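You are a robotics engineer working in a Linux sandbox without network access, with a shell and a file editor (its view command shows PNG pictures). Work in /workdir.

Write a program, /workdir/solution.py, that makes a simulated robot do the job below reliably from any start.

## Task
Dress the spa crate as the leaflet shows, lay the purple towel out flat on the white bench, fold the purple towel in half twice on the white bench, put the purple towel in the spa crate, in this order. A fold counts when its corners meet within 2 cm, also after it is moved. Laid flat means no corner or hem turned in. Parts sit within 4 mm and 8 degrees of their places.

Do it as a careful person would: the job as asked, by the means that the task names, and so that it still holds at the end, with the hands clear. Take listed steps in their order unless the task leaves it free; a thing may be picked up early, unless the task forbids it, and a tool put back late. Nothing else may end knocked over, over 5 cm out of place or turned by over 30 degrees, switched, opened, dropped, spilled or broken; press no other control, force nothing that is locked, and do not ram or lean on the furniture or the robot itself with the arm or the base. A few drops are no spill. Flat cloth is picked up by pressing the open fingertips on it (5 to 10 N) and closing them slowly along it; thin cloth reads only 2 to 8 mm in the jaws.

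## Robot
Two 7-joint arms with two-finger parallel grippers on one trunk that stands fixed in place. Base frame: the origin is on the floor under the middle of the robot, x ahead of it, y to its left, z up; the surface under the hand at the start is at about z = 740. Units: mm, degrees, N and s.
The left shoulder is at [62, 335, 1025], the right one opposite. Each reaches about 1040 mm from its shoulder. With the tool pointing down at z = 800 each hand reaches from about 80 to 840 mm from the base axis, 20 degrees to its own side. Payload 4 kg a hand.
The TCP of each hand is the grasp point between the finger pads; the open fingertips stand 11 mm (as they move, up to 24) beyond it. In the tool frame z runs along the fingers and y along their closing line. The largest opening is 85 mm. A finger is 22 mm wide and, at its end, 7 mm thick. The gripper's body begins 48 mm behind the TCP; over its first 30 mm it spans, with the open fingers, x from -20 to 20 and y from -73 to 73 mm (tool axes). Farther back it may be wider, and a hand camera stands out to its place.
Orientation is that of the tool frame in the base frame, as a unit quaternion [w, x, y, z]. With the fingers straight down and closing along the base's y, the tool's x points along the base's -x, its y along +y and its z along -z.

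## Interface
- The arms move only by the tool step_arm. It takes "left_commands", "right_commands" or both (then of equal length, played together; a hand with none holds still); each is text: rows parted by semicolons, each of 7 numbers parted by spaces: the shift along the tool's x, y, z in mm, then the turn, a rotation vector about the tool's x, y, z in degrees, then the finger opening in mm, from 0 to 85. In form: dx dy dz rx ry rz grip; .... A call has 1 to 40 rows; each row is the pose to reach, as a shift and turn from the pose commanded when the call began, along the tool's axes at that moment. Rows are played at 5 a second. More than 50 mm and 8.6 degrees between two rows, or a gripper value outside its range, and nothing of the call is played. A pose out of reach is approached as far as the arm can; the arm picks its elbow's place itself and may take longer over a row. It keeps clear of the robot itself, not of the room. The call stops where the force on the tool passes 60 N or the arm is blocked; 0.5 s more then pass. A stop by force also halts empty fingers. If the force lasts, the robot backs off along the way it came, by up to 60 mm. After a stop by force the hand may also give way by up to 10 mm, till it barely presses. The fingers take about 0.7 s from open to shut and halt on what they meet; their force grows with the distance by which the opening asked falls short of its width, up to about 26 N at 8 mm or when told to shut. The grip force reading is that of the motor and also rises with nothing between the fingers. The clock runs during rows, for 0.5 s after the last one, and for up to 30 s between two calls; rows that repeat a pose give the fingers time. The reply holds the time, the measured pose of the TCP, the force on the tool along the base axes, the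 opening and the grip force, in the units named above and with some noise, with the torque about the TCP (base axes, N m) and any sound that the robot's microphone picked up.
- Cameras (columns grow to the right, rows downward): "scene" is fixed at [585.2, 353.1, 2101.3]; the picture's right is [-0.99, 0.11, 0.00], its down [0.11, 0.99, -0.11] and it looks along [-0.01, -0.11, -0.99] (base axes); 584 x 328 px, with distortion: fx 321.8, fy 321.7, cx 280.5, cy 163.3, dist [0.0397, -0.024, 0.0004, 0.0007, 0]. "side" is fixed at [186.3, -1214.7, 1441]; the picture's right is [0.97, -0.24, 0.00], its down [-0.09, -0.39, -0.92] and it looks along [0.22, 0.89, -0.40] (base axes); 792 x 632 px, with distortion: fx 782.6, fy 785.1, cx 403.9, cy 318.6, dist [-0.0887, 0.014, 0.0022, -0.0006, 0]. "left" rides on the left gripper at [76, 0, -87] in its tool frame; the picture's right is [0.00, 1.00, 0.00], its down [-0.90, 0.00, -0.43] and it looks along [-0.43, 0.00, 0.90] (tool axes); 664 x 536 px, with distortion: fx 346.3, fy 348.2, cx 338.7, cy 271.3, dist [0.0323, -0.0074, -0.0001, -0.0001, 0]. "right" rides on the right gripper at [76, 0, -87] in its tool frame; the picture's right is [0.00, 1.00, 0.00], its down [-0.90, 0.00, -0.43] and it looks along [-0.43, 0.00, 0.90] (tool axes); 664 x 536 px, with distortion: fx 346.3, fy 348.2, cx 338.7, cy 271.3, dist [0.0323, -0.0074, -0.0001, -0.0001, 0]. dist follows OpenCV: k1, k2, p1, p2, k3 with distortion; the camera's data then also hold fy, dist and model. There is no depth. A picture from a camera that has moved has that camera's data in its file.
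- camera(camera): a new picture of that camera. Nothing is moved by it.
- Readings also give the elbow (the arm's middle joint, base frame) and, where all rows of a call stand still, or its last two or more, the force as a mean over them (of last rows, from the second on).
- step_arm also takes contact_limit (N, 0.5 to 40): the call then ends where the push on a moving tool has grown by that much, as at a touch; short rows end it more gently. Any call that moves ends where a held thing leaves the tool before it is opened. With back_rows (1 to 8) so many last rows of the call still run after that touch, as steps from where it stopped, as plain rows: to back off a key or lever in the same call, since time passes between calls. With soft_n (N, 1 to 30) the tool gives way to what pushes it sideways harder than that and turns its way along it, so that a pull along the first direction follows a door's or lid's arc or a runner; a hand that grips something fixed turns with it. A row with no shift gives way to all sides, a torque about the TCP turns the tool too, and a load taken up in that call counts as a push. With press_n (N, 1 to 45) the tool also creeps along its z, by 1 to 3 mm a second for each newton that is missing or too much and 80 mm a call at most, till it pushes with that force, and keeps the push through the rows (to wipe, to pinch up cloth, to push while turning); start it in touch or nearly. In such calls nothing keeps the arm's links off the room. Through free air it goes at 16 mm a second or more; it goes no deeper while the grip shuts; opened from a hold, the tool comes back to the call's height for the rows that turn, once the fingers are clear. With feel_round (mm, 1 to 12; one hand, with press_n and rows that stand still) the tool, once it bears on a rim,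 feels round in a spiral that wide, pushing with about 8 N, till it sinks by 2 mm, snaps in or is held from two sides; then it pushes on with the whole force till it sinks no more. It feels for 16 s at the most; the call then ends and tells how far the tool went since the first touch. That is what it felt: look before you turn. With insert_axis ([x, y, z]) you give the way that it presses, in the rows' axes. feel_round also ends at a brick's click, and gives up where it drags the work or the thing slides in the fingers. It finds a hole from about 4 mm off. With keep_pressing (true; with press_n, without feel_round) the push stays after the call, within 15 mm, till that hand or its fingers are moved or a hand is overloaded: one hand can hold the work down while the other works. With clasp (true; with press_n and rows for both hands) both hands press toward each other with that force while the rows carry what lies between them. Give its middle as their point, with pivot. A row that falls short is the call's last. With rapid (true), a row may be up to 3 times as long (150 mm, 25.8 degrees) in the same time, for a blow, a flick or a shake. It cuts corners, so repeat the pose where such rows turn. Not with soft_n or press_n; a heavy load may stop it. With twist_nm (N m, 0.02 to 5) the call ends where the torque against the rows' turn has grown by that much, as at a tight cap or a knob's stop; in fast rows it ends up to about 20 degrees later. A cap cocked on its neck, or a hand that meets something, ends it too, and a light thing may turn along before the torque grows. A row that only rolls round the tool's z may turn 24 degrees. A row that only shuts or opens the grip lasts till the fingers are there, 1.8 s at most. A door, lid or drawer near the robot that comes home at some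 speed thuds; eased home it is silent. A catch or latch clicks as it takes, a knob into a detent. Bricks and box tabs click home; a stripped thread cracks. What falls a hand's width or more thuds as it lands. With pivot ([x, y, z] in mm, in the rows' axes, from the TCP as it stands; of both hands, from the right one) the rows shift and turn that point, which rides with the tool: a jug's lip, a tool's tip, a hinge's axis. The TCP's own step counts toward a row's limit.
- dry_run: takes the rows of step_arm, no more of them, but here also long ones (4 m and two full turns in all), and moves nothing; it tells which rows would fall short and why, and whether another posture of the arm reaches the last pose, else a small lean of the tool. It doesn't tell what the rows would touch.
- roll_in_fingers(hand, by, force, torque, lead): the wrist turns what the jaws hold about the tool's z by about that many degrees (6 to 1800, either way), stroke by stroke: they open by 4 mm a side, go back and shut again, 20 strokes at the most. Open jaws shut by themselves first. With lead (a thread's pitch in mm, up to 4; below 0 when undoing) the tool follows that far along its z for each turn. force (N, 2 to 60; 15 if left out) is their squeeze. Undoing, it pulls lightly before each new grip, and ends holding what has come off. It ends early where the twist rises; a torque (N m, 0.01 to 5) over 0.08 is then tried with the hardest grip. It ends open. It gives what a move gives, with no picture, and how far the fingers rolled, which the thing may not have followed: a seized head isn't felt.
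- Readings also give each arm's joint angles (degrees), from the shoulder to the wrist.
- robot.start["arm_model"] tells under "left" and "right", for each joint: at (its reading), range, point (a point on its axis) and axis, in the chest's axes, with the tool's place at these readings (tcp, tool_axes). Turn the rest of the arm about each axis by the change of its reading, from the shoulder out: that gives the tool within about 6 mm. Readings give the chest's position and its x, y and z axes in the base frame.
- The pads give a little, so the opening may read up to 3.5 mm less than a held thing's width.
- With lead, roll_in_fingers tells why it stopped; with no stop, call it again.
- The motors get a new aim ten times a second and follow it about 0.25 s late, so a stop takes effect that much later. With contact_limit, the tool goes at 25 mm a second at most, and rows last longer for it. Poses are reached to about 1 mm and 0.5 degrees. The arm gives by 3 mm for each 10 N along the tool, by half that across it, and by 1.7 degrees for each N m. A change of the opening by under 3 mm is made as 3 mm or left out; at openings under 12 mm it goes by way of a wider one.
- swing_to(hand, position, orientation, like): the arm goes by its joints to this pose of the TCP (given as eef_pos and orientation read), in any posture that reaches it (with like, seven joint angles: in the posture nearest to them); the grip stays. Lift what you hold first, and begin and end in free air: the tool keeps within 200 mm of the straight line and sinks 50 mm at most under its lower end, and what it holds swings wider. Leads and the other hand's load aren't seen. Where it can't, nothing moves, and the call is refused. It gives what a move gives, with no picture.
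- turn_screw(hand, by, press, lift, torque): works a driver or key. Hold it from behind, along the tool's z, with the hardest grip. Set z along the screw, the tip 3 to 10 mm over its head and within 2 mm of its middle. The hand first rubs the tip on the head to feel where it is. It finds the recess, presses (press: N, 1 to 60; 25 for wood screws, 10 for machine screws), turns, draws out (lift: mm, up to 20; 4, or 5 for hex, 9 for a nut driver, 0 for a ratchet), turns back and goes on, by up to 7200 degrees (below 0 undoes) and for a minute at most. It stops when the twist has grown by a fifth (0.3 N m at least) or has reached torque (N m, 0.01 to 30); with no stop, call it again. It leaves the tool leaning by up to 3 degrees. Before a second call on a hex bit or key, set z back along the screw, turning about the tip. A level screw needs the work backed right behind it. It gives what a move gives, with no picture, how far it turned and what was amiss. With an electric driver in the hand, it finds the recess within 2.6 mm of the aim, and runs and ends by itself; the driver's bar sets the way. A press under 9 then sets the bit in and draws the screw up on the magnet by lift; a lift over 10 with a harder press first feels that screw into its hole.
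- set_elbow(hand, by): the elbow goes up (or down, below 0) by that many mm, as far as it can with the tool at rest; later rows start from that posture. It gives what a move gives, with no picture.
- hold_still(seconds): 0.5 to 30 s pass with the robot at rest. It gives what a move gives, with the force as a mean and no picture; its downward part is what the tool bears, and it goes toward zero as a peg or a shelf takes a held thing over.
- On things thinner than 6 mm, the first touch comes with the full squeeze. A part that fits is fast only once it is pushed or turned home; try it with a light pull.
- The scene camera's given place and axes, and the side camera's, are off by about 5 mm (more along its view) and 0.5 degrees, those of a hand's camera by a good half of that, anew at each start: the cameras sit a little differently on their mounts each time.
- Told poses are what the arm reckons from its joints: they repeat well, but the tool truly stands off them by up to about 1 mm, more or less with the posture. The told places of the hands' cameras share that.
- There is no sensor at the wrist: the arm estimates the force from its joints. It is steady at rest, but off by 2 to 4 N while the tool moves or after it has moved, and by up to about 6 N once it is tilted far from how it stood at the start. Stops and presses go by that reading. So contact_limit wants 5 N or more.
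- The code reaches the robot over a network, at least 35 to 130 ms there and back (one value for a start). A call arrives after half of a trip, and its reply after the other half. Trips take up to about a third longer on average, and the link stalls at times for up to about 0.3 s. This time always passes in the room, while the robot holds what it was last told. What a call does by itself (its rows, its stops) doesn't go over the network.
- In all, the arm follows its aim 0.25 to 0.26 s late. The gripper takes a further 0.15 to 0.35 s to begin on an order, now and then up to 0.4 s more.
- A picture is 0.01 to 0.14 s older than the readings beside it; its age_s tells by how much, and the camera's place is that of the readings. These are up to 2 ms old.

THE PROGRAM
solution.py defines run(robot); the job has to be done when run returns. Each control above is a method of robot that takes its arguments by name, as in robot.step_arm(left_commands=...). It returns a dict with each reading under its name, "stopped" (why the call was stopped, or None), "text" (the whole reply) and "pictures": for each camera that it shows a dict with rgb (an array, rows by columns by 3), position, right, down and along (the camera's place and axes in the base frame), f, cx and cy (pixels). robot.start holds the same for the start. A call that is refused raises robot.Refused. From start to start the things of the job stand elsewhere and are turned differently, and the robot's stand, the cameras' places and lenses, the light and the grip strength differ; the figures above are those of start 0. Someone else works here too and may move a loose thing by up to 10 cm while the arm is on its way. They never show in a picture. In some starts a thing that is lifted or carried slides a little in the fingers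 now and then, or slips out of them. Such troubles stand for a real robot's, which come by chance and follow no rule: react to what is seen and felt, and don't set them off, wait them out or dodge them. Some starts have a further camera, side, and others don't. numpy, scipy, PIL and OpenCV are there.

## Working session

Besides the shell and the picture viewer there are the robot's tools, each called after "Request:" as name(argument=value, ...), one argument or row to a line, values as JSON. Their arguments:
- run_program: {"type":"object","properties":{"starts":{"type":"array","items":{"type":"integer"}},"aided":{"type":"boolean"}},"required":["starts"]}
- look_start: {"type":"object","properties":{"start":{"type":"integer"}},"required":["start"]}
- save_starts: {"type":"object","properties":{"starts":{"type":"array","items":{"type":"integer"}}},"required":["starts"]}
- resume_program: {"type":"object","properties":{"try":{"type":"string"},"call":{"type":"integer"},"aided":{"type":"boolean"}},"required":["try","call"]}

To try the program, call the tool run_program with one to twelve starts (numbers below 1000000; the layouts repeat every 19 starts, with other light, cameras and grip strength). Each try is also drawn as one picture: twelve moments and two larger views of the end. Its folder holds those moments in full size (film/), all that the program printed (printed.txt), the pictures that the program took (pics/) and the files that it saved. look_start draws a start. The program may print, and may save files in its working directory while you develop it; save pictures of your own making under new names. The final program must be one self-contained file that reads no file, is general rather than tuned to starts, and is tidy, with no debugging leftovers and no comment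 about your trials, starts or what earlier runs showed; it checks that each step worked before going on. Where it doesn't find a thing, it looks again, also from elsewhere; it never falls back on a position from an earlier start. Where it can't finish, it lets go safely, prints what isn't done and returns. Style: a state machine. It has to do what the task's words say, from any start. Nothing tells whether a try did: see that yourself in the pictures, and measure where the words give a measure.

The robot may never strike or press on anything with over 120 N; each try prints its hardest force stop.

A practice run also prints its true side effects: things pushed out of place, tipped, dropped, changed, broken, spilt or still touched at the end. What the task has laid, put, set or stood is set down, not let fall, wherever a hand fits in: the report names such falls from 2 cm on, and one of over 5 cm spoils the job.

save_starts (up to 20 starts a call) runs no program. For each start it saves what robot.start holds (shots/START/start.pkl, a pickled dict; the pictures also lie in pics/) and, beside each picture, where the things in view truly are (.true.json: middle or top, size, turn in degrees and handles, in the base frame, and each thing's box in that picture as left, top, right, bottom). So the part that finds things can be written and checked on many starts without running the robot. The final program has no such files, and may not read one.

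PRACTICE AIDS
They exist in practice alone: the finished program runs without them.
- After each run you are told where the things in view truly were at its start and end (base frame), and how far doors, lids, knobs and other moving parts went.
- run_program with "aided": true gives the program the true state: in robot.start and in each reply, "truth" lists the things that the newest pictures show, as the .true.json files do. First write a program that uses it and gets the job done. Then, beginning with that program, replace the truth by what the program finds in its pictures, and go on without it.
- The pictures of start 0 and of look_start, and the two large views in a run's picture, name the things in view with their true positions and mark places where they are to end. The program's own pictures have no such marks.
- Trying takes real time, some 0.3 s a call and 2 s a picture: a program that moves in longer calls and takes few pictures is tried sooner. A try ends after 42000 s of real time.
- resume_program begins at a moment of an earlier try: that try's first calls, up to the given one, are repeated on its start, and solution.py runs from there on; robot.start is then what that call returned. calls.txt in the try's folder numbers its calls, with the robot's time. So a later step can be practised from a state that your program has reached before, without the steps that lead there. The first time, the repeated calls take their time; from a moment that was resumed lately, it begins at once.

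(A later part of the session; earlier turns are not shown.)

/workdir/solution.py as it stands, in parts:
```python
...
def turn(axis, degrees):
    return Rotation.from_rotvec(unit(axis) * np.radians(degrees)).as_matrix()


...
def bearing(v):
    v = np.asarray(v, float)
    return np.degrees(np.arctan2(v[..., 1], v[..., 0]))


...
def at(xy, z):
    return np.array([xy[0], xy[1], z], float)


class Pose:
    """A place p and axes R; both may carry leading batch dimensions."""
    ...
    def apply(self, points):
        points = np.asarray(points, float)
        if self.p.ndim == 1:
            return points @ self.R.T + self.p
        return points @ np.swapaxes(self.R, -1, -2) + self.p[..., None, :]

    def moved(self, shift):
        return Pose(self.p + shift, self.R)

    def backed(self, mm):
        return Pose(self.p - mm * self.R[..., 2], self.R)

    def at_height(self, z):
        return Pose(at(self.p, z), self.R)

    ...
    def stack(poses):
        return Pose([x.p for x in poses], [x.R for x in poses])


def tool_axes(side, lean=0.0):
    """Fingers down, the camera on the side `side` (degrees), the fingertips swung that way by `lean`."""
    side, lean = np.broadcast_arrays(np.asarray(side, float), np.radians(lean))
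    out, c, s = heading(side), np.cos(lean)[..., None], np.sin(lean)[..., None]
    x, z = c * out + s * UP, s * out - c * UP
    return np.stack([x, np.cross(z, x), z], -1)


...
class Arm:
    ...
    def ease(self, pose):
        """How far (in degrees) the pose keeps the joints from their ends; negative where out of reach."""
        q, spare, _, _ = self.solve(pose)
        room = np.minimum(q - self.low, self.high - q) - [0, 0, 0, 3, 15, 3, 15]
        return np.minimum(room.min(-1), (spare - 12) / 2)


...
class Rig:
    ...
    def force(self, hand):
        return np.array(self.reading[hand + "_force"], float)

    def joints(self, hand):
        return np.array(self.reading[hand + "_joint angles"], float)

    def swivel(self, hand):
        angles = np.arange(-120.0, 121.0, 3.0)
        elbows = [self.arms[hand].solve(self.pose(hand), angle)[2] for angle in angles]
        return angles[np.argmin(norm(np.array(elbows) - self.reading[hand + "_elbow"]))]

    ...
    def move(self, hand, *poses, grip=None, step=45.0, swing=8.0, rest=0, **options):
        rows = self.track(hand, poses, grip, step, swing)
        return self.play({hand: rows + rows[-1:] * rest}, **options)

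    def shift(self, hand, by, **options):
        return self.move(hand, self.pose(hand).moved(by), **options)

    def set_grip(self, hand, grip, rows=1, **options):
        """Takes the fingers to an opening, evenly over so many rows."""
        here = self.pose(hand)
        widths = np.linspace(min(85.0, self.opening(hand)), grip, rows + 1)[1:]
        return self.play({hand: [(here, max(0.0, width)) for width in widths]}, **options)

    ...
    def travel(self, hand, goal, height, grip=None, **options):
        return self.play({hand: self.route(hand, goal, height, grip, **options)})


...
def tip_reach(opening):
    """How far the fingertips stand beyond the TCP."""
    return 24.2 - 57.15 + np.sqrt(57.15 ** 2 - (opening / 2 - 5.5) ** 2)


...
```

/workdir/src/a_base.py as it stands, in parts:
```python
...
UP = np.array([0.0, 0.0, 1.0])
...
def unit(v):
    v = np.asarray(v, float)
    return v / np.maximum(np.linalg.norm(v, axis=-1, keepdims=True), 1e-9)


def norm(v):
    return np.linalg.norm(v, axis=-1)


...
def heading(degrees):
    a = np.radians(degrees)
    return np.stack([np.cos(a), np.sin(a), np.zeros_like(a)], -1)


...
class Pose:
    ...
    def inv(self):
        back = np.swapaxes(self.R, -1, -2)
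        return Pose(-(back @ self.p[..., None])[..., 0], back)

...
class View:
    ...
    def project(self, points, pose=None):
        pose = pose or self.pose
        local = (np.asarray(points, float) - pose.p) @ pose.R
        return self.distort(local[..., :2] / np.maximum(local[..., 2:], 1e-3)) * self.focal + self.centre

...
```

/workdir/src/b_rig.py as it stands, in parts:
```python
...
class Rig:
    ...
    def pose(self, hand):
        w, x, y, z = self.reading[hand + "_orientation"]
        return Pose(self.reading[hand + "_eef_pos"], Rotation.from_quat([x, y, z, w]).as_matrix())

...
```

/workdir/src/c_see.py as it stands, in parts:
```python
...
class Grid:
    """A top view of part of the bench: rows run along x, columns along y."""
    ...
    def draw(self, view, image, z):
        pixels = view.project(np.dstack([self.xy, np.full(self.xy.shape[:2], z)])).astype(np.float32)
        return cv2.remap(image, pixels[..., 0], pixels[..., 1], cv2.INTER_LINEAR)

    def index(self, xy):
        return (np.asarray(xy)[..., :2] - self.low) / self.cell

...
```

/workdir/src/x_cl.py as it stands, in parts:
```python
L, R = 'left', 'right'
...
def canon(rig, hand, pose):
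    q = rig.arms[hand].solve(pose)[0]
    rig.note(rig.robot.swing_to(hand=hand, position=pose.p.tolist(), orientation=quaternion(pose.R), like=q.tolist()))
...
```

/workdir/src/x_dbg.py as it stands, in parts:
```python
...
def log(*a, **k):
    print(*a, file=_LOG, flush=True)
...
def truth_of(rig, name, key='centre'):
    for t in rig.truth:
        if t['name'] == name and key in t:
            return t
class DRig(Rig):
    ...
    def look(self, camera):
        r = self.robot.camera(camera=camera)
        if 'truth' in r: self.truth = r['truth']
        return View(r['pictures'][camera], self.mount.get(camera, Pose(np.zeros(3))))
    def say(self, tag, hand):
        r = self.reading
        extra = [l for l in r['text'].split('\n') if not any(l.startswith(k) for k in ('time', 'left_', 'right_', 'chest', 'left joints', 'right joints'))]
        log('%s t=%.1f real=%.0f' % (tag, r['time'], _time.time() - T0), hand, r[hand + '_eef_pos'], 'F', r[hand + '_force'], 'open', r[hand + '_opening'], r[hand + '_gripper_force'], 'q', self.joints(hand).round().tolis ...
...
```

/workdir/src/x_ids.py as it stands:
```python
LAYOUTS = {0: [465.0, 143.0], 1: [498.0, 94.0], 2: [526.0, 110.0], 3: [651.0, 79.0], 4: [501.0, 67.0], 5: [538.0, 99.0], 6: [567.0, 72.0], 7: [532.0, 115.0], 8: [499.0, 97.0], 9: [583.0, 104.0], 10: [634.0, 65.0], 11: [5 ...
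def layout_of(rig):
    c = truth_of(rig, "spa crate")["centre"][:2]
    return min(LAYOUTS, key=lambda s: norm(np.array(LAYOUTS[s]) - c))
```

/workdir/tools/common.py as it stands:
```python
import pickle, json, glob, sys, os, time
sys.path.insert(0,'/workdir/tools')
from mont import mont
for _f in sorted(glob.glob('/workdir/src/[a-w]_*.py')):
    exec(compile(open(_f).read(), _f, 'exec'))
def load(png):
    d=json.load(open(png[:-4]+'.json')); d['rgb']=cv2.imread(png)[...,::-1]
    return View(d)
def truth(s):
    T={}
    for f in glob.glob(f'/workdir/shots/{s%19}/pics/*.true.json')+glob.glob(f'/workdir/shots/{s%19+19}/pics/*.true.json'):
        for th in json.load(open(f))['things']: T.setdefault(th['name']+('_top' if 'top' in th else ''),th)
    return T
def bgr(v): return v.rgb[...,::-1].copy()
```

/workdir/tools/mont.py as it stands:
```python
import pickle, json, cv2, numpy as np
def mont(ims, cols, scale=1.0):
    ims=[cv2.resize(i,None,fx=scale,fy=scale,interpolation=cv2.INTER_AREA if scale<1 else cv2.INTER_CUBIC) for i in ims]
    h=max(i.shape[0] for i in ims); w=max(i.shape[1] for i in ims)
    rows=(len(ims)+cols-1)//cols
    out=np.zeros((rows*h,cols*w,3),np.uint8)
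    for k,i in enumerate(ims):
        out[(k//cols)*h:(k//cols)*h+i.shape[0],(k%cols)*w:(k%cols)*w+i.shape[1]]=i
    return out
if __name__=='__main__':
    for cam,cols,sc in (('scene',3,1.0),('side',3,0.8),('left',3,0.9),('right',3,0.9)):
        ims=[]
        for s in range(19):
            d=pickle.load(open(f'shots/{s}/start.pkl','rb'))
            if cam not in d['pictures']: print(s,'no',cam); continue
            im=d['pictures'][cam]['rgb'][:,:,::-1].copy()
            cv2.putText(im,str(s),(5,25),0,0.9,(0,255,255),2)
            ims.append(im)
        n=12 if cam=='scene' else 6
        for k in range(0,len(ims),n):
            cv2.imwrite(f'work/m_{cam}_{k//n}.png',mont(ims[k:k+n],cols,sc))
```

View /workdir/work/a.png

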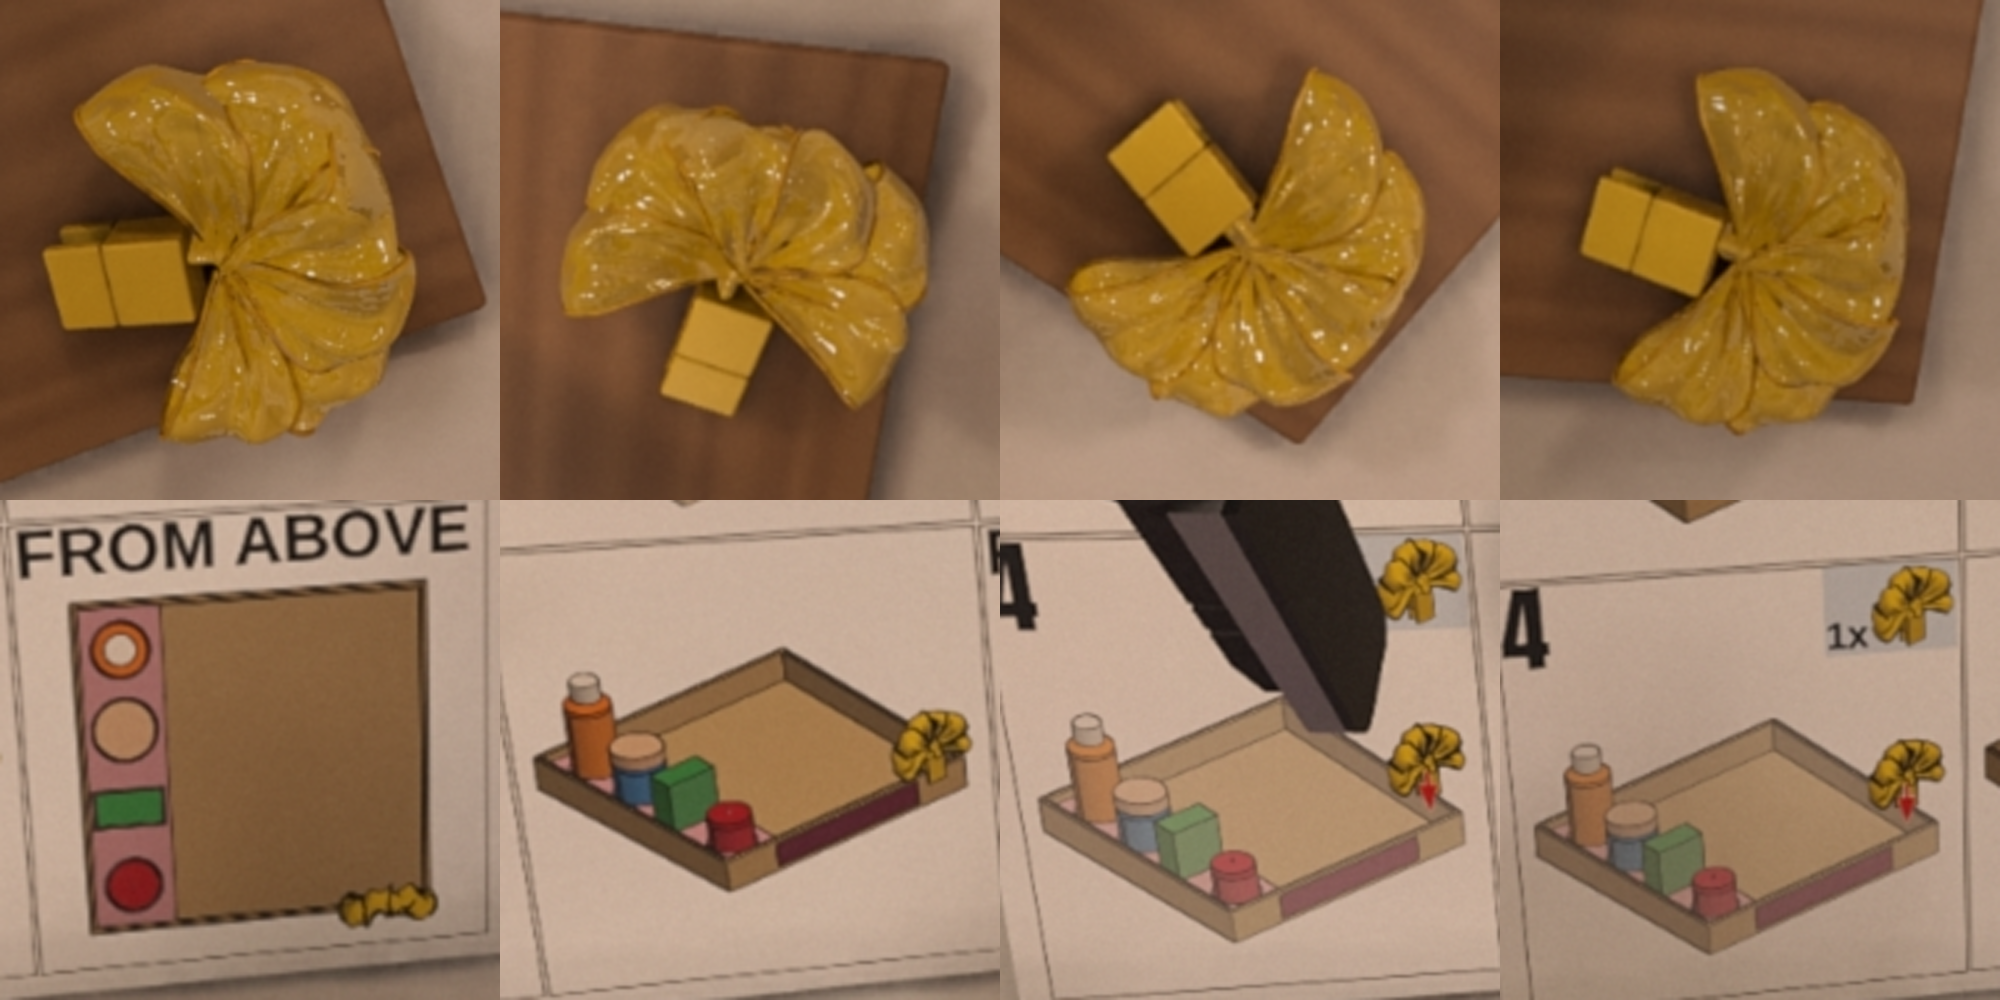

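```bash
cd /workdir; cat > /tmp/z.py <<'E'
exec(open('/workdir/tools/common.py').read())
for s in range(19):
    T=truth(s)
    o='%2d '%s
    for n,k in (('cr','spa crate'),('bow','yellow clip bow'),('bot','citrus lotion bottle'),('jar','bath salts jar'),('soap','guest soap'),('can','red votive candle')):
        t=T[k]; o+=' %s(%d,%d,%d y%d%s)'%(n,*t['centre'],t['yaw'],' t%d'%t['tilt'] if t['tilt'] else '')
    print(o)
ims=[]
for s in range(19):
    t=truth(s)['yellow clip bow']
    best=None
    for f in glob.glob(f'/workdir/shots/{s}/pics/000_*.png')+glob.glob(f'/workdir/shots/{s+19}/pics/000_*.png'):
        v=load(f); px=v.project(t['centre']); d=(np.array(t['centre'])-v.pose.p)@v.pose.R[:,2]
        if d>0 and (px>20).all() and (px<v.size-20).all() and not (('left' in f or 'right' in f) and px[1]>310 and not 260<px[0]<430):
            sc=v.focal[0]/d*(0.6 if 'side' in f else 1)
            if best is None or sc>best[0]: best=(sc,v)
    v=best[1]; c=np.array(t['centre'])
    G=Grid(c[:2]-70,c[:2]+70,0.5)
    im=G.draw(v,v.rgb,c[2]+5)[...,::-1].copy()
    a=G.index(c)[::-1].astype(int); b=G.index(c+60*heading(t['yaw']+90))[::-1].astype(int)
    cv2.line(im,tuple(a),tuple(b),(255,0,0),1); cv2.putText(im,str(s),(3,20),0,0.7,(0,255,0),2)
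    ims.append(im[:280,:280])
cv2.imwrite('/workdir/work/a.png',mont(ims,7,0.9))
E
python3 /tmp/z.py
```

```text
 0  cr(465,143,758 y110) bow(713,-162,761 y162 t80) bot(389,-158,795 y-134) jar(537,-316,774 y-156) soap(604,-182,782 y-92) can(814,-5,765 y92)
 1  cr(498,94,758 y95) bow(450,-218,761 y-7 t80) bot(818,-87,795 y10) jar(661,-314,774 y-65) soap(423,-134,779 y36 t13) can(723,-12,765 y146)
 2  cr(526,110,758 y-108) bow(385,-219,757 y78 t71) bot(685,-315,795 y58) jar(511,-144,782 y-65) soap(517,-242,782 y-43) can(696,-249,765 y-167)
 3  cr(651,79,758 y90) bow(446,-121,761 y-153 t80) bot(755,-160,795 y143) jar(494,-299,763 y7 t90) soap(390,45,774 y-88) can(713,-283,765 y96)
 4  cr(501,67,758 y-89) bow(766,-312,753 y151 t80) bot(596,-131,803 y123) jar(412,-246,774 y99) soap(803,-233,774 y-106) can(790,-160,760 y89 t90)
 5  cr(538,99,758 y-170) bow(410,-170,753 y-28 t80) bot(817,-119,795 y-86) jar(507,-303,774 y-117) soap(748,-211,753 y119 t90) can(599,-242,773 y50)
 6  cr(567,72,758 y86) bow(828,-115,753 y54 t80) bot(577,-231,803 y145) jar(707,-215,782 y-74) soap(717,-339,774 y52) can(496,-279,765 y-77)
 7  cr(532,115,758 y174) bow(399,-246,757 y-130 t91) bot(837,-261,795 y25) jar(485,-171,782 y45) soap(596,-172,782 y60) can(521,-319,760 y6 t90)
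 8  cr(499,97,758 y-168) bow(669,-173,761 y85 t80) bot(772,-220,795 y-117) jar(371,-160,774 y-128) soap(643,-95,774 y-12) can(587,-321,760 y-7 t90)
 9  cr(583,104,758 y-162) bow(658,-160,761 y-77 t80) bot(582,-335,795 y45) jar(307,-133,774 y136) soap(487,-143,782 y59) can(796,-135,765 y148)
10  cr(634,65,758 y102) bow(671,-267,758 y91 t80) bot(414,-167,795 y102) jar(584,-155,782 y-16) soap(489,-275,774 y145) can(805,-183,765 y175)
11  cr(596,105,758 y-180) bow(588,-139,761 y-178 t80) bot(809,-254,795 y-109) jar(656,-223,782 y-93) soap(506,-350,774 y148) can(557,-243,773 y-154)
12  cr(474,116,758 y59) bow(382,-235,758 y96 t69) bot(769,-174,795 y90) jar(677,-153,763 y117 t90) soap(593,-124,782 y52) can(479,-295,769 y-53 t17)
13  cr(438,106,758 y150) bow(789,-156,753 y-46 t80) bot(676,-143,803 y-93) jar(780,-297,774 y-167) soap(429,-221,774 y-79) can(583,-347,765 y-174)
14  cr(576,109,758 y-113) bow(418,-224,753 y14 t80) bot(344,-47,795 y90) jar(626,-197,782 y-70) soap(528,-132,782 y77) can(829,-180,765 y-45)
15  cr(540,124,758 y170) bow(497,-109,761 y1 t80) bot(709,-228,803 y46) jar(508,-293,774 y-170) soap(589,-115,782 y-39) can(671,-59,760 y-178 t90)
16  cr(514,129,758 y161) bow(409,-201,760 y-81 t98) bot(585,-118,803 y-71) jar(752,-187,774 y8) soap(834,-187,774 y-156) can(554,-280,765 y-4)
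17  cr(592,72,758 y89) bow(377,-81,758 y6 t78) bot(807,-184,795 y47) jar(726,-138,774 y-45) soap(579,-128,782 y123) can(706,-337,765 y149)
18  cr(646,136,758 y0) bow(350,-134,758 y-124 t89) bot(642,-56,760 y116 t90) jar(809,-111,774 y173) soap(548,-180,782 y20) can(705,-73,765 y-69)
```

View /workdir/work/a.png

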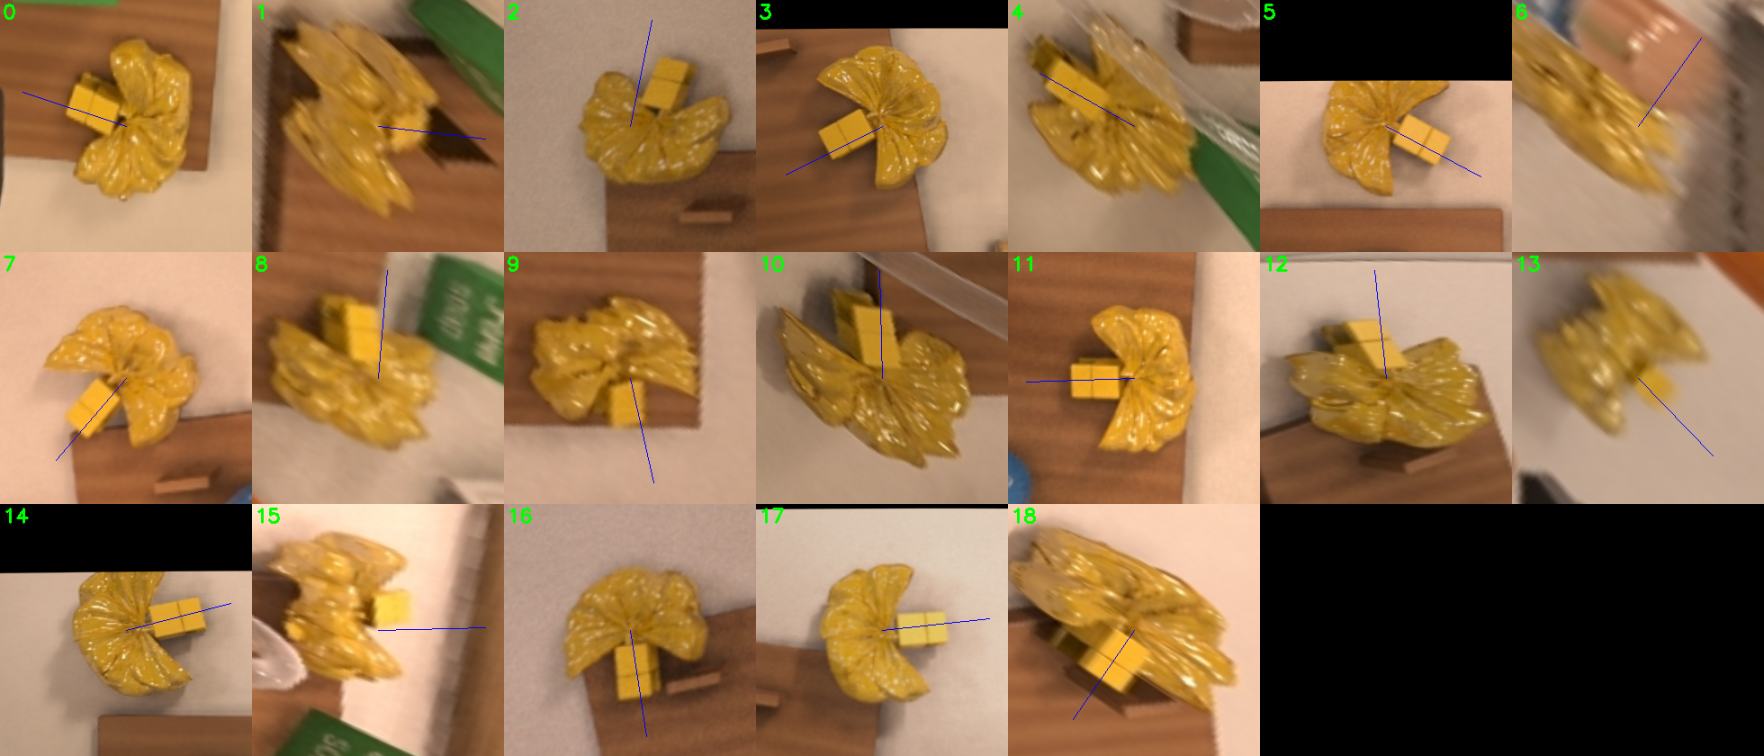

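```bash
cd /workdir; cat > /tmp/z.py <<'E'
exec(open('/workdir/tools/common.py').read())
P='/workdir/runs/003_start0/pics/'
t=truth(0)['spa crate leaflet']
X=heading(t['yaw']); Y=np.cross(UP,X); c=np.array(t['centre']); c[2]=0
a=c+Y*-91+UP*741; b=c+Y*77+UP*1005; U=unit(b-a)
k=14
u,w=np.meshgrid(np.arange(70,200,1/k*1.4),np.arange(150,20,-1/k*1.4))
pts=a+u[...,None]*X+w[...,None]*U
ims=[]
for f in ('006','008','010','003'):
    v=load(P+f+'_left.png'); px=v.project(pts).astype(np.float32)
    ims.append(cv2.remap(bgr(v),px[...,0],px[...,1],cv2.INTER_CUBIC))
    print(norm(v.pose.p-pts[600,600]))
ref=cv2.cvtColor(ims[0],cv2.COLOR_BGR2GRAY).astype(np.float32)
acc=ims[0].astype(np.float32)
for im in ims[1:3]:
    g=cv2.cvtColor(im,cv2.COLOR_BGR2GRAY).astype(np.float32)
    H=np.eye(3,dtype=np.float32)
    r4=cv2.resize(ref,None,fx=.25,fy=.25,interpolation=cv2.INTER_AREA); g4=cv2.resize(g,None,fx=.25,fy=.25,interpolation=cv2.INTER_AREA)
    _,H=cv2.findTransformECC(r4,g4,H,cv2.MOTION_HOMOGRAPHY,(3,200,1e-6),None,9)
    S=np.diag([4,4,1.]).astype(np.float32); H=S@H@np.linalg.inv(S)
    _,H=cv2.findTransformECC(ref,g,H.astype(np.float32),cv2.MOTION_HOMOGRAPHY,(3,50,1e-6),None,3)
    acc+=cv2.warpPerspective(im,H,im.shape[1::-1],flags=cv2.INTER_CUBIC|cv2.WARP_INVERSE_MAP)
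acc/=3
acc=acc+1.0*(acc-cv2.GaussianBlur(acc,(0,0),7))
np.save('/tmp/acc.npy',acc)
cv2.imwrite('/workdir/work/a.png',np.clip(acc*1.3,0,255).astype(np.uint8))
E
python3 /tmp/z.py
```

```text
301.2289607517081
297.4140835447802
330.0597120602923
458.334457213495
```

View /workdir/work/a.png

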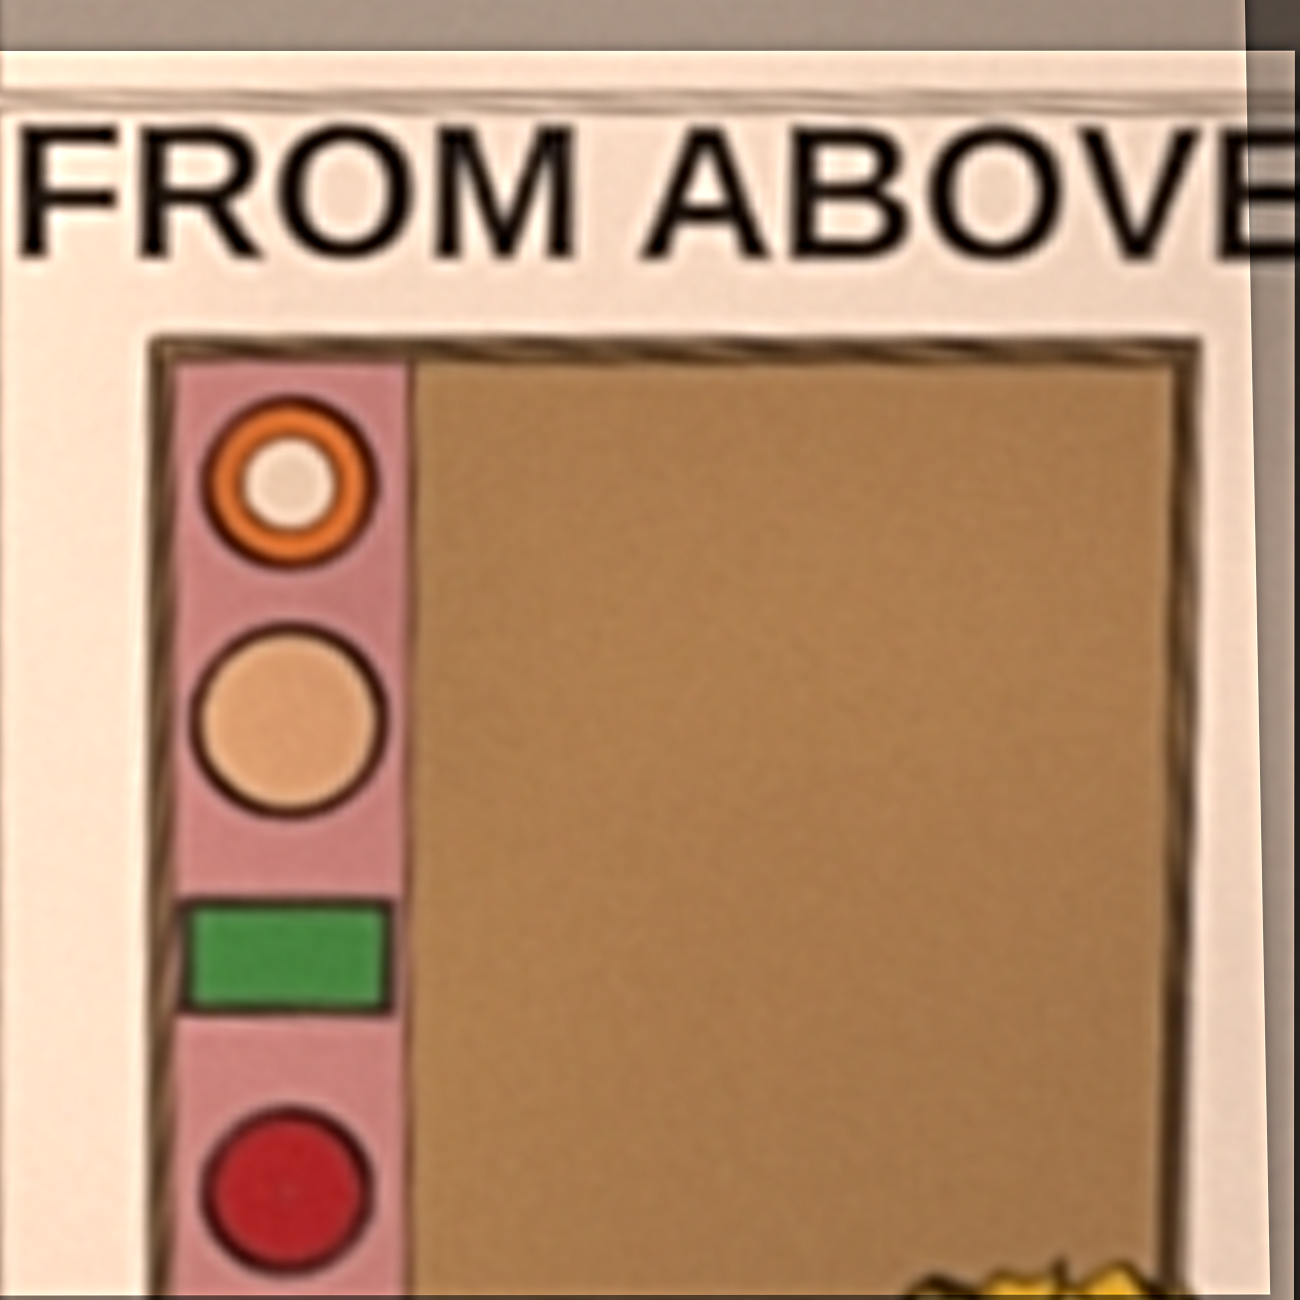

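```bash
cd /workdir; cat > build.sh <<'E'
#!/bin/bash
# build.sh file... : solution.py = library + given files
cat src/[a-w]_*.py "$@" > solution.py && python3 -m pyflakes solution.py 2>/dev/null; python3 -c "import ast;ast.parse(open('solution.py').read())"
E
chmod +x build.sh
cat > exp.py <<'E'

CAM = np.array([76., 0, -87])
def view_pose(target, dist, side, lean, off=9.5):
    Rm = tool_axes(side, lean)
    return Pose(np.asarray(target, float) - Rm @ (CAM + dist * np.array([-np.sin(np.radians(off)), 0, np.cos(np.radians(off))])), Rm)
def best_view(rig, hand, target, dist, side, leans=range(0, 50, 5)):
    c = [(min(rig.arms[hand].ease(view_pose(target, dist, side, l)), 18) * 10 - abs(l), l) for l in leans]
    l = max(c)[1]
    P = view_pose(target, dist, side, l)
    return P, rig.arms[hand].ease(P)
def body(t):
    x = heading(t['yaw']); a = np.radians(t['tilt'])
    z = np.cos(a) * UP + np.sin(a) * heading(t['yaw'] - 90)
    return Pose(t['centre'], np.stack([x, np.cross(z, x), z], -1))
def go(rig, hand, P, h, **k):
    s = rig.travel(hand, P, h, **k)
    if s == 'out of reach':
        log('  short', hand, P.p.round(), rig.arms[hand].ease(P), rig.joints(hand).round(), rig.swivel(hand))
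        try: canon(rig, hand, P.at_height(max(h, P.p[2]))); s = rig.travel(hand, P, h, **k)
        except rig.robot.Refused as e: log('refused', e)
    if s: log('  stopped', s)
    return s
def run(robot):
    rig = DRig(robot)
    n = layout_of(rig)
    T = {t['name']: t for t in rig.truth if 'centre' in t}
    crate = body(T['spa crate'])
    def bow(tag):
        t = truth_of(rig, 'yellow clip bow')
        log('   bow', tag, t and {k: t[k] for k in ('centre', 'yaw', 'tilt', 'foot_top_z')})
        return t and body(t)
    rig.move(R, rig.pose(R).at_height(1150), Pose([450, -230, 1150], rig.pose(R).R)) if rig.pose(R).p[1] < -350 else None
    canon(rig, L, Pose([380, 560, 1100], tool_axes(40, 10))); rig.look(L)
    canon(rig, R, Pose([480, -230, 1150], tool_axes(10, 20))); rig.look(R)
    go(rig, R, Pose([640, -80, 1130], tool_axes(20, 25)), 0); rig.look(R)
    for side in (-60, 20, 110):
        P, e = best_view(rig, R, crate.p, 380, side)
        log('crate view R', side, e)
        if e > 5: go(rig, R, P, 1000); rig.look(R)
    for y, side in ((62, 20), (-62, 20), (0, 100)):
        P, e = best_view(rig, R, crate.apply([-99, y, 10]), 200, side)
        if e > 5: go(rig, R, P, 880); rig.look(R)
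    lf = T['spa crate leaflet']; X = heading(lf['yaw']); Y = np.cross(UP, X); c = at(lf['centre'], 0)
    a = c - 91 * Y + 741 * UP; U = unit(c + 77 * Y + 1005 * UP - a)
    for u, w, d in ((160, 35, 175), (135, 60, 200), (40, 70, 190)):
        P = view_pose(a + u * X + w * U, d, lf['yaw'] + 90, 42, off=14)
        near = min(norm(np.array(T[k]['centre'][:2]) - P.p[:2]) for k in ('citrus lotion bottle', 'bath salts jar', 'guest soap'))
        log('leaflet', P.p.round(), rig.arms[R].ease(P), near)
        if rig.arms[R].ease(P) > 5 and near > 110 and P.p[2] > 800:
            go(rig, R, P.backed(60), 900); rig.move(R, P); rig.look(R); rig.move(R, P.backed(60))
    B = body(T['yellow clip bow']); yaw = T['yellow clip bow']['yaw']
    for side, lean in ((-60, 0), (0, 0), (60, 0), (0, 40), (70, 45), (-50, -20)):
        P = view_pose(B.p, 190, side, lean, off=16)
        if rig.arms[R].ease(P) > 5 and P.p[2] > 815: go(rig, R, P, 920); rig.look(R)
    # grasp across the width
    zoff = {5: 8, 14: 0, 11: 15, 3: 8}[n]
    floor = B.p[2] - 13
    side = max((yaw + 90, yaw - 90), key=lambda s: rig.arms[R].ease(Pose(B.p, tool_axes(s))))
    P = Pose(at(B.apply([0, 0, zoff]), floor + 3 + tip_reach(72)), tool_axes(side))
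    go(rig, R, P.moved([0, 0, 60]), 920, grip=85); rig.move(R, P, step=15, contact_limit=8); rig.say('at bow', R); rig.look(R); bow('around')
    rig.set_grip(R, 55, rows=3); rig.move(R, rig.pose(R), rest=2); rig.say('shut', R); rig.look(R); B = bow('held')
    rig.shift(R, [0, 0, 100]); rig.say('lifted', R); rig.look(R); B = bow('lifted')
    G = B.inv() @ rig.pose(R)
    spot = {5: (390, -130), 14: (410, -170), 11: (380, -130), 3: (330, -120)}[n]
    lean = {5: 62, 14: 55, 11: 62, 3: 50}[n]
    def lying(y): return body(dict(centre=[*spot, 753], yaw=y, tilt=80))
    def leaned(B, y): return Pose(B.apply([0, 0, zoff]) + [0, 0, 6], tool_axes(y + 90, lean))
    y2 = max(range(-50, 1, 5), key=lambda y: min(rig.arms[R].ease(lying(y) @ G), rig.arms[R].ease(leaned(lying(y), y))))
    log('stage yaw', y2, rig.arms[R].ease(leaned(lying(y2), y2)))
    P = lying(y2) @ G
    go(rig, R, P.moved([0, 0, 15]), 900); rig.move(R, P.moved([0, 0, -3]), step=6, contact_limit=6); rig.say('down', R)
    rig.set_grip(R, 85, rows=2); rig.shift(R, [0, 0, 60]); rig.look(R); B = bow('staged')
    y2 = bearing(B.R[:, 0]); P = leaned(B, y2)
    go(rig, R, P.backed(40).moved([0, 0, 20]), 900); rig.look(R); rig.move(R, P, step=15, contact_limit=8); rig.say('at bow', R); rig.look(R); bow('around')
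    rig.set_grip(R, 55, rows=3); rig.move(R, rig.pose(R), rest=2); rig.say('shut', R); rig.look(R); B = bow('held')
    rig.shift(R, [0, 0, 100]); rig.say('lifted', R); rig.look(R); B = bow('lifted')
    G = B.inv() @ rig.pose(R)
    log('grasp', G.p.round(1), G.R.round(2).tolist())
    # show it to the left camera
    spot = np.array([450., 30, 960])
    Rm = tool_axes(-50, 75); PL = Pose(spot - Rm @ (CAM + 190 * np.array([-np.sin(np.radians(5)), 0, np.cos(np.radians(5))])), Rm)
    Rm = tool_axes(-50, 80); PL = Pose(spot - Rm @ (CAM + 210 * np.array([-np.sin(np.radians(22)), 0, np.cos(np.radians(22))])), Rm)
    first = True
    for y in (40, -5, -50, -95, -140, 175, 130, 85):
        P = Pose(spot, turn(UP, y)) @ G
        e = rig.arms[R].ease(P); log('show', y, e)
        if e < 5: continue
        go(rig, R, P, 900)
        if first:
            log('left ease', rig.arms[L].ease(PL)); go(rig, L, PL, 1050); first = False
        rig.look(L); bow('shown %d' % y)
    rig.move(L, rig.pose(L).backed(60).moved([0, 0, 100]))
    go(rig, L, Pose([380, 560, 1100], tool_axes(40, 10)), 1050)
    # clip it on
    goals = [crate @ Pose([104, -127.5, 18 + 35], turn(UP, f)) for f in (0, 180)]
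    f = int(np.argmax([rig.arms[R].ease(g @ G) for g in goals])); goal = goals[f]
    log('goal', f, goal.p.round(), [rig.arms[R].ease(g @ G) for g in goals])
    go(rig, R, (goal @ G).moved([0, 0, 15]), 930); rig.look(R); B = bow('above')
    rig.shift(R, at(goal.p - B.p, 0)); rig.look(R); bow('aligned')
    for k in range(16):
        s = rig.shift(R, [0, 0, -3.5], rest=2); rig.say('push', R)
        if k % 4 == 3: rig.look(R); bow('push')
        if rig.force(R)[2] > 35 or s: break
    rig.look(R); bow('pushed')
    rig.set_grip(R, 85, rows=2); rig.move(R, rig.pose(R).backed(60)); rig.look(R); B = bow('released')
    for side in (-60, 20, 100):
        P, e = best_view(rig, R, B.p, 200, side)
        if e > 5: go(rig, R, P, 900); rig.look(R)
    yaw = bearing(B.R[:, 0])
    side = max((yaw, yaw + 180), key=lambda s: rig.arms[R].ease(Pose(B.p, tool_axes(s))))
    P = Pose(B.p + [0, 0, 22], tool_axes(side))
    go(rig, R, P, 900); rig.set_grip(R, 0, rows=4); rig.move(R, rig.pose(R), rest=2); rig.say('thick', R); rig.look(R); bow('thick')
    for k in range(5):
        s = rig.shift(R, [0, 0, 3], rest=2); rig.say('pull', R)
    rig.look(R); bow('pulled')
E
./build.sh src/x_dbg.py src/x_ids.py src/x_cl.py exp.py; grep -n "^L, R\|^G = " solution.py
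```

```text
386:L, R = 'left', 'right'
387:G = Grid((150, 150), (850, 850), 1.0)
```

Request:
run_program(
  starts=[5,14,11,3],
  aided=true,
)

```text
start 5: the program ran to its end; ended at 184 s after 114 calls; force stops 0; side effects: spa bow is still touched; picture: runs/007_start5/film.png
truly, at the start (base frame, mm): spa crate middle [538.0, 99.0, 758.0], turned -170.0 degrees; citrus lotion bottle middle [817.0, -119.0, 795.0], turned -86.0 degrees; bath salts jar middle [507.0, -303.0, 774.0], turned -117.0 degrees; guest soap middle [748.0, -211.0, 753.0], turned 119.0 degrees; red votive candle middle [599.0, -242.0, 773.0], turned 50.0 degrees; yellow clip bow middle [410.0, -170.0, 753.0], turned -28.0 degrees; purple towel middle [524.0, 422.0, 761.0], its own corners [[434.0, 364.0, 745.0], [543.0, 347.0, 746.0], [653.0, 344.0, 746.0], [454.0, 388.0, 809.0]], 27% lying open; white bench top [588.0, 190.0, 740.0], turned -90.0 degrees; spa crate top [508.0, 94.0, 745.0], turned -170.0 degrees; spa goods board middle [574.0, -174.0, 753.0], turned -90.0 degrees; spa crate leaflet middle [842.0, 230.0, 873.0], turned -88.0 degrees
truly, at the end (base frame, mm): spa crate middle [455.0, 134.0, 758.0], turned -170.0 degrees; citrus lotion bottle middle [817.0, -119.0, 795.0], turned -86.0 degrees; bath salts jar middle [507.0, -303.0, 774.0], turned -117.0 degrees; guest soap middle [748.0, -211.0, 753.0], turned 119.0 degrees; red votive candle middle [599.0, -242.0, 773.0], turned 50.0 degrees; yellow clip bow middle [401.0, -121.0, 765.0], turned -15.0 degrees; purple towel middle [524.0, 422.0, 761.0], its own corners [[434.0, 364.0, 745.0], [543.0, 347.0, 746.0], [653.0, 344.0, 746.0], [454.0, 388.0, 809.0]], 27% lying open;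 white bench top [588.0, 190.0, 740.0], turned -90.0 degrees; spa crate top [425.0, 128.0, 745.0], turned -170.0 degrees; spa goods board middle [574.0, -174.0, 753.0], turned -90.0 degrees

start 14: the program crashed; ended at 35 s after 16 calls; force stops 0; side effects: none; picture: runs/007_start14/film.png
truly, at the start (base frame, mm): spa crate middle [576.0, 109.0, 758.0], turned -113.0 degrees; citrus lotion bottle middle [344.0, -47.0, 795.0], turned 90.0 degrees; bath salts jar middle [626.0, -197.0, 782.0], turned -70.0 degrees; guest soap middle [528.0, -132.0, 782.0], turned 77.0 degrees; red votive candle middle [829.0, -180.0, 765.0], turned -45.0 degrees; yellow clip bow middle [418.0, -224.0, 753.0], turned 14.0 degrees; purple towel middle [558.0, 421.0, 761.0], its own corners [[448.0, 383.0, 745.0], [545.0, 341.0, 745.0], [692.0, 325.0, 743.0], [469.0, 436.0, 799.0]], 27% lying open; white bench top [588.0, 190.0, 740.0], turned -90.0 degrees; spa crate top [564.0, 81.0, 745.0], turned -113.0 degrees; spa goods board middle [583.0, -180.0, 753.0], turned -90.0 degrees
truly, at the end (base frame, mm): spa crate middle [576.0, 109.0, 758.0], turned -113.0 degrees; citrus lotion bottle middle [344.0, -47.0, 795.0], turned 90.0 degrees; bath salts jar middle [626.0, -197.0, 782.0], turned -70.0 degrees; guest soap middle [528.0, -132.0, 782.0], turned 77.0 degrees; red votive candle middle [829.0, -180.0, 765.0], turned -45.0 degrees; yellow clip bow middle [418.0, -224.0, 753.0], turned 14.0 degrees; purple towel middle [558.0, 421.0, 761.0], its own corners [[448.0, 383.0, 745.0], [545.0, 341.0, 745.0], [692.0, 325.0, 743.0], [469.0, 436.0, 799.0]], 27% lying open; white bench top [588.0, 190.0, 740.0], turned -90.0 degrees; spa crate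 top [564.0, 81.0, 745.0], turned -113.0 degrees; spa crate leaflet middle [880.0, 131.0, 873.0], turned -95.0 degrees; spa goods board middle [583.0, -180.0, 753.0], turned -90.0 degrees
Traceback (most recent call last):
  File "solution.py", line 471, in run
    lf = T['spa crate leaflet']; X = heading(lf['yaw']); Y = np.cross(UP, X); c = at(lf['centre'], 0)
         ~^^^^^^^^^^^^^^^^^^^^^
KeyError: 'spa crate leaflet'

start 11: the program ran to its end; ended at 182 s after 119 calls; force stops 0; side effects: none; picture: runs/007_start11/film.png
truly, at the start (base frame, mm): spa crate middle [596.0, 105.0, 758.0], turned -180.0 degrees; citrus lotion bottle middle [809.0, -254.0, 795.0], turned -109.0 degrees; bath salts jar middle [656.0, -223.0, 782.0], turned -93.0 degrees; guest soap middle [506.0, -350.0, 774.0], turned 148.0 degrees; red votive candle middle [557.0, -243.0, 773.0], turned -154.0 degrees; yellow clip bow middle [588.0, -139.0, 761.0], turned -178.0 degrees; purple towel middle [640.0, 449.0, 762.0], its own corners [[521.0, 425.0, 746.0], [608.0, 371.0, 747.0], [755.0, 327.0, 747.0], [558.0, 469.0, 798.0]], 26% lying open; white bench top [588.0, 190.0, 740.0], turned -90.0 degrees; spa crate top [566.0, 105.0, 745.0], turned -180.0 degrees; spa goods board middle [578.0, -179.0, 753.0], turned -93.0 degrees; spa crate leaflet middle [876.0, 78.0, 873.0], turned -97.0 degrees
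truly, at the end (base frame, mm): spa crate middle [600.0, 83.0, 758.0], turned -174.0 degrees; citrus lotion bottle middle [809.0, -254.0, 795.0], turned -109.0 degrees; bath salts jar middle [656.0, -223.0, 782.0], turned -93.0 degrees; guest soap middle [506.0, -350.0, 774.0], turned 148.0 degrees; red votive candle middle [557.0, -244.0, 773.0], turned -154.0 degrees; yellow clip bow middle [489.0, 265.0, 754.0], turned 180.0 degrees; purple towel middle [640.0, 449.0, 762.0], its own corners [[521.0, 425.0, 746.0], [608.0, 371.0, 747.0], [755.0, 327.0, 747.0], [558.0, 469.0, 798.0]], 26% lying open; white bench top [588.0, 190.0, 740.0], turned -90.0 degrees; spa crate top [570.0, 80.0, 745.0], turned -174.0 degrees; spa crate leaflet middle [876.0, 78.0, 873.0], turned -97.0 degrees

start 3: the program crashed; ended at 27 s after 14 calls; force stops 0; side effects: none; picture: runs/007_start3/film.png
truly, at the start (base frame, mm): spa crate middle [651.0, 79.0, 758.0], turned 90.0 degrees; citrus lotion bottle middle [755.0, -160.0, 795.0], turned 143.0 degrees; bath salts jar middle [494.0, -299.0, 763.0], turned 7.0 degrees; guest soap middle [390.0, 45.0, 774.0], turned -88.0 degrees; red votive candle middle [713.0, -283.0, 765.0], turned 96.0 degrees; yellow clip bow middle [446.0, -121.0, 761.0], turned -153.0 degrees; purple towel middle [633.0, 405.0, 759.0], its own corners [[519.0, 386.0, 745.0], [604.0, 336.0, 744.0], [734.0, 266.0, 743.0], [549.0, 428.0, 800.0]], 29% lying open; white bench top [588.0, 190.0, 740.0], turned -90.0 degrees; spa crate top [651.0, 109.0, 745.0], turned 90.0 degrees; spa goods board middle [492.0, -172.0, 753.0], turned -80.0 degrees
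truly, at the end (base frame, mm): spa crate middle [651.0, 79.0, 758.0], turned 90.0 degrees; citrus lotion bottle middle [755.0, -160.0, 795.0], turned 143.0 degrees; bath salts jar middle [494.0, -299.0, 763.0], turned 7.0 degrees; guest soap middle [390.0, 45.0, 774.0], turned -88.0 degrees; red votive candle middle [713.0, -283.0, 765.0], turned 96.0 degrees; yellow clip bow middle [446.0, -121.0, 761.0], turned -153.0 degrees; purple towel middle [633.0, 405.0, 759.0], its own corners [[519.0, 386.0, 745.0], [604.0, 336.0, 744.0], [734.0, 266.0, 743.0], [549.0, 428.0, 800.0]], 29% lying open; white bench top [588.0, 190.0, 740.0], turned -90.0 degrees; spa crate top [651.0, 109.0, 745.0], turned 90.0 degrees; spa goods board middle [492.0, -172.0, 753.0], turned -80.0 degrees; spa crate leaflet middle [902.0, 210.0, 873.0], turned -90.0 degrees
Traceback (most recent call last):
  File "solution.py", line 471, in run
    lf = T['spa crate leaflet']; X = heading(lf['yaw']); Y = np.cross(UP, X); c = at(lf['centre'], 0)
         ~^^^^^^^^^^^^^^^^^^^^^
KeyError: 'spa crate leaflet'
```

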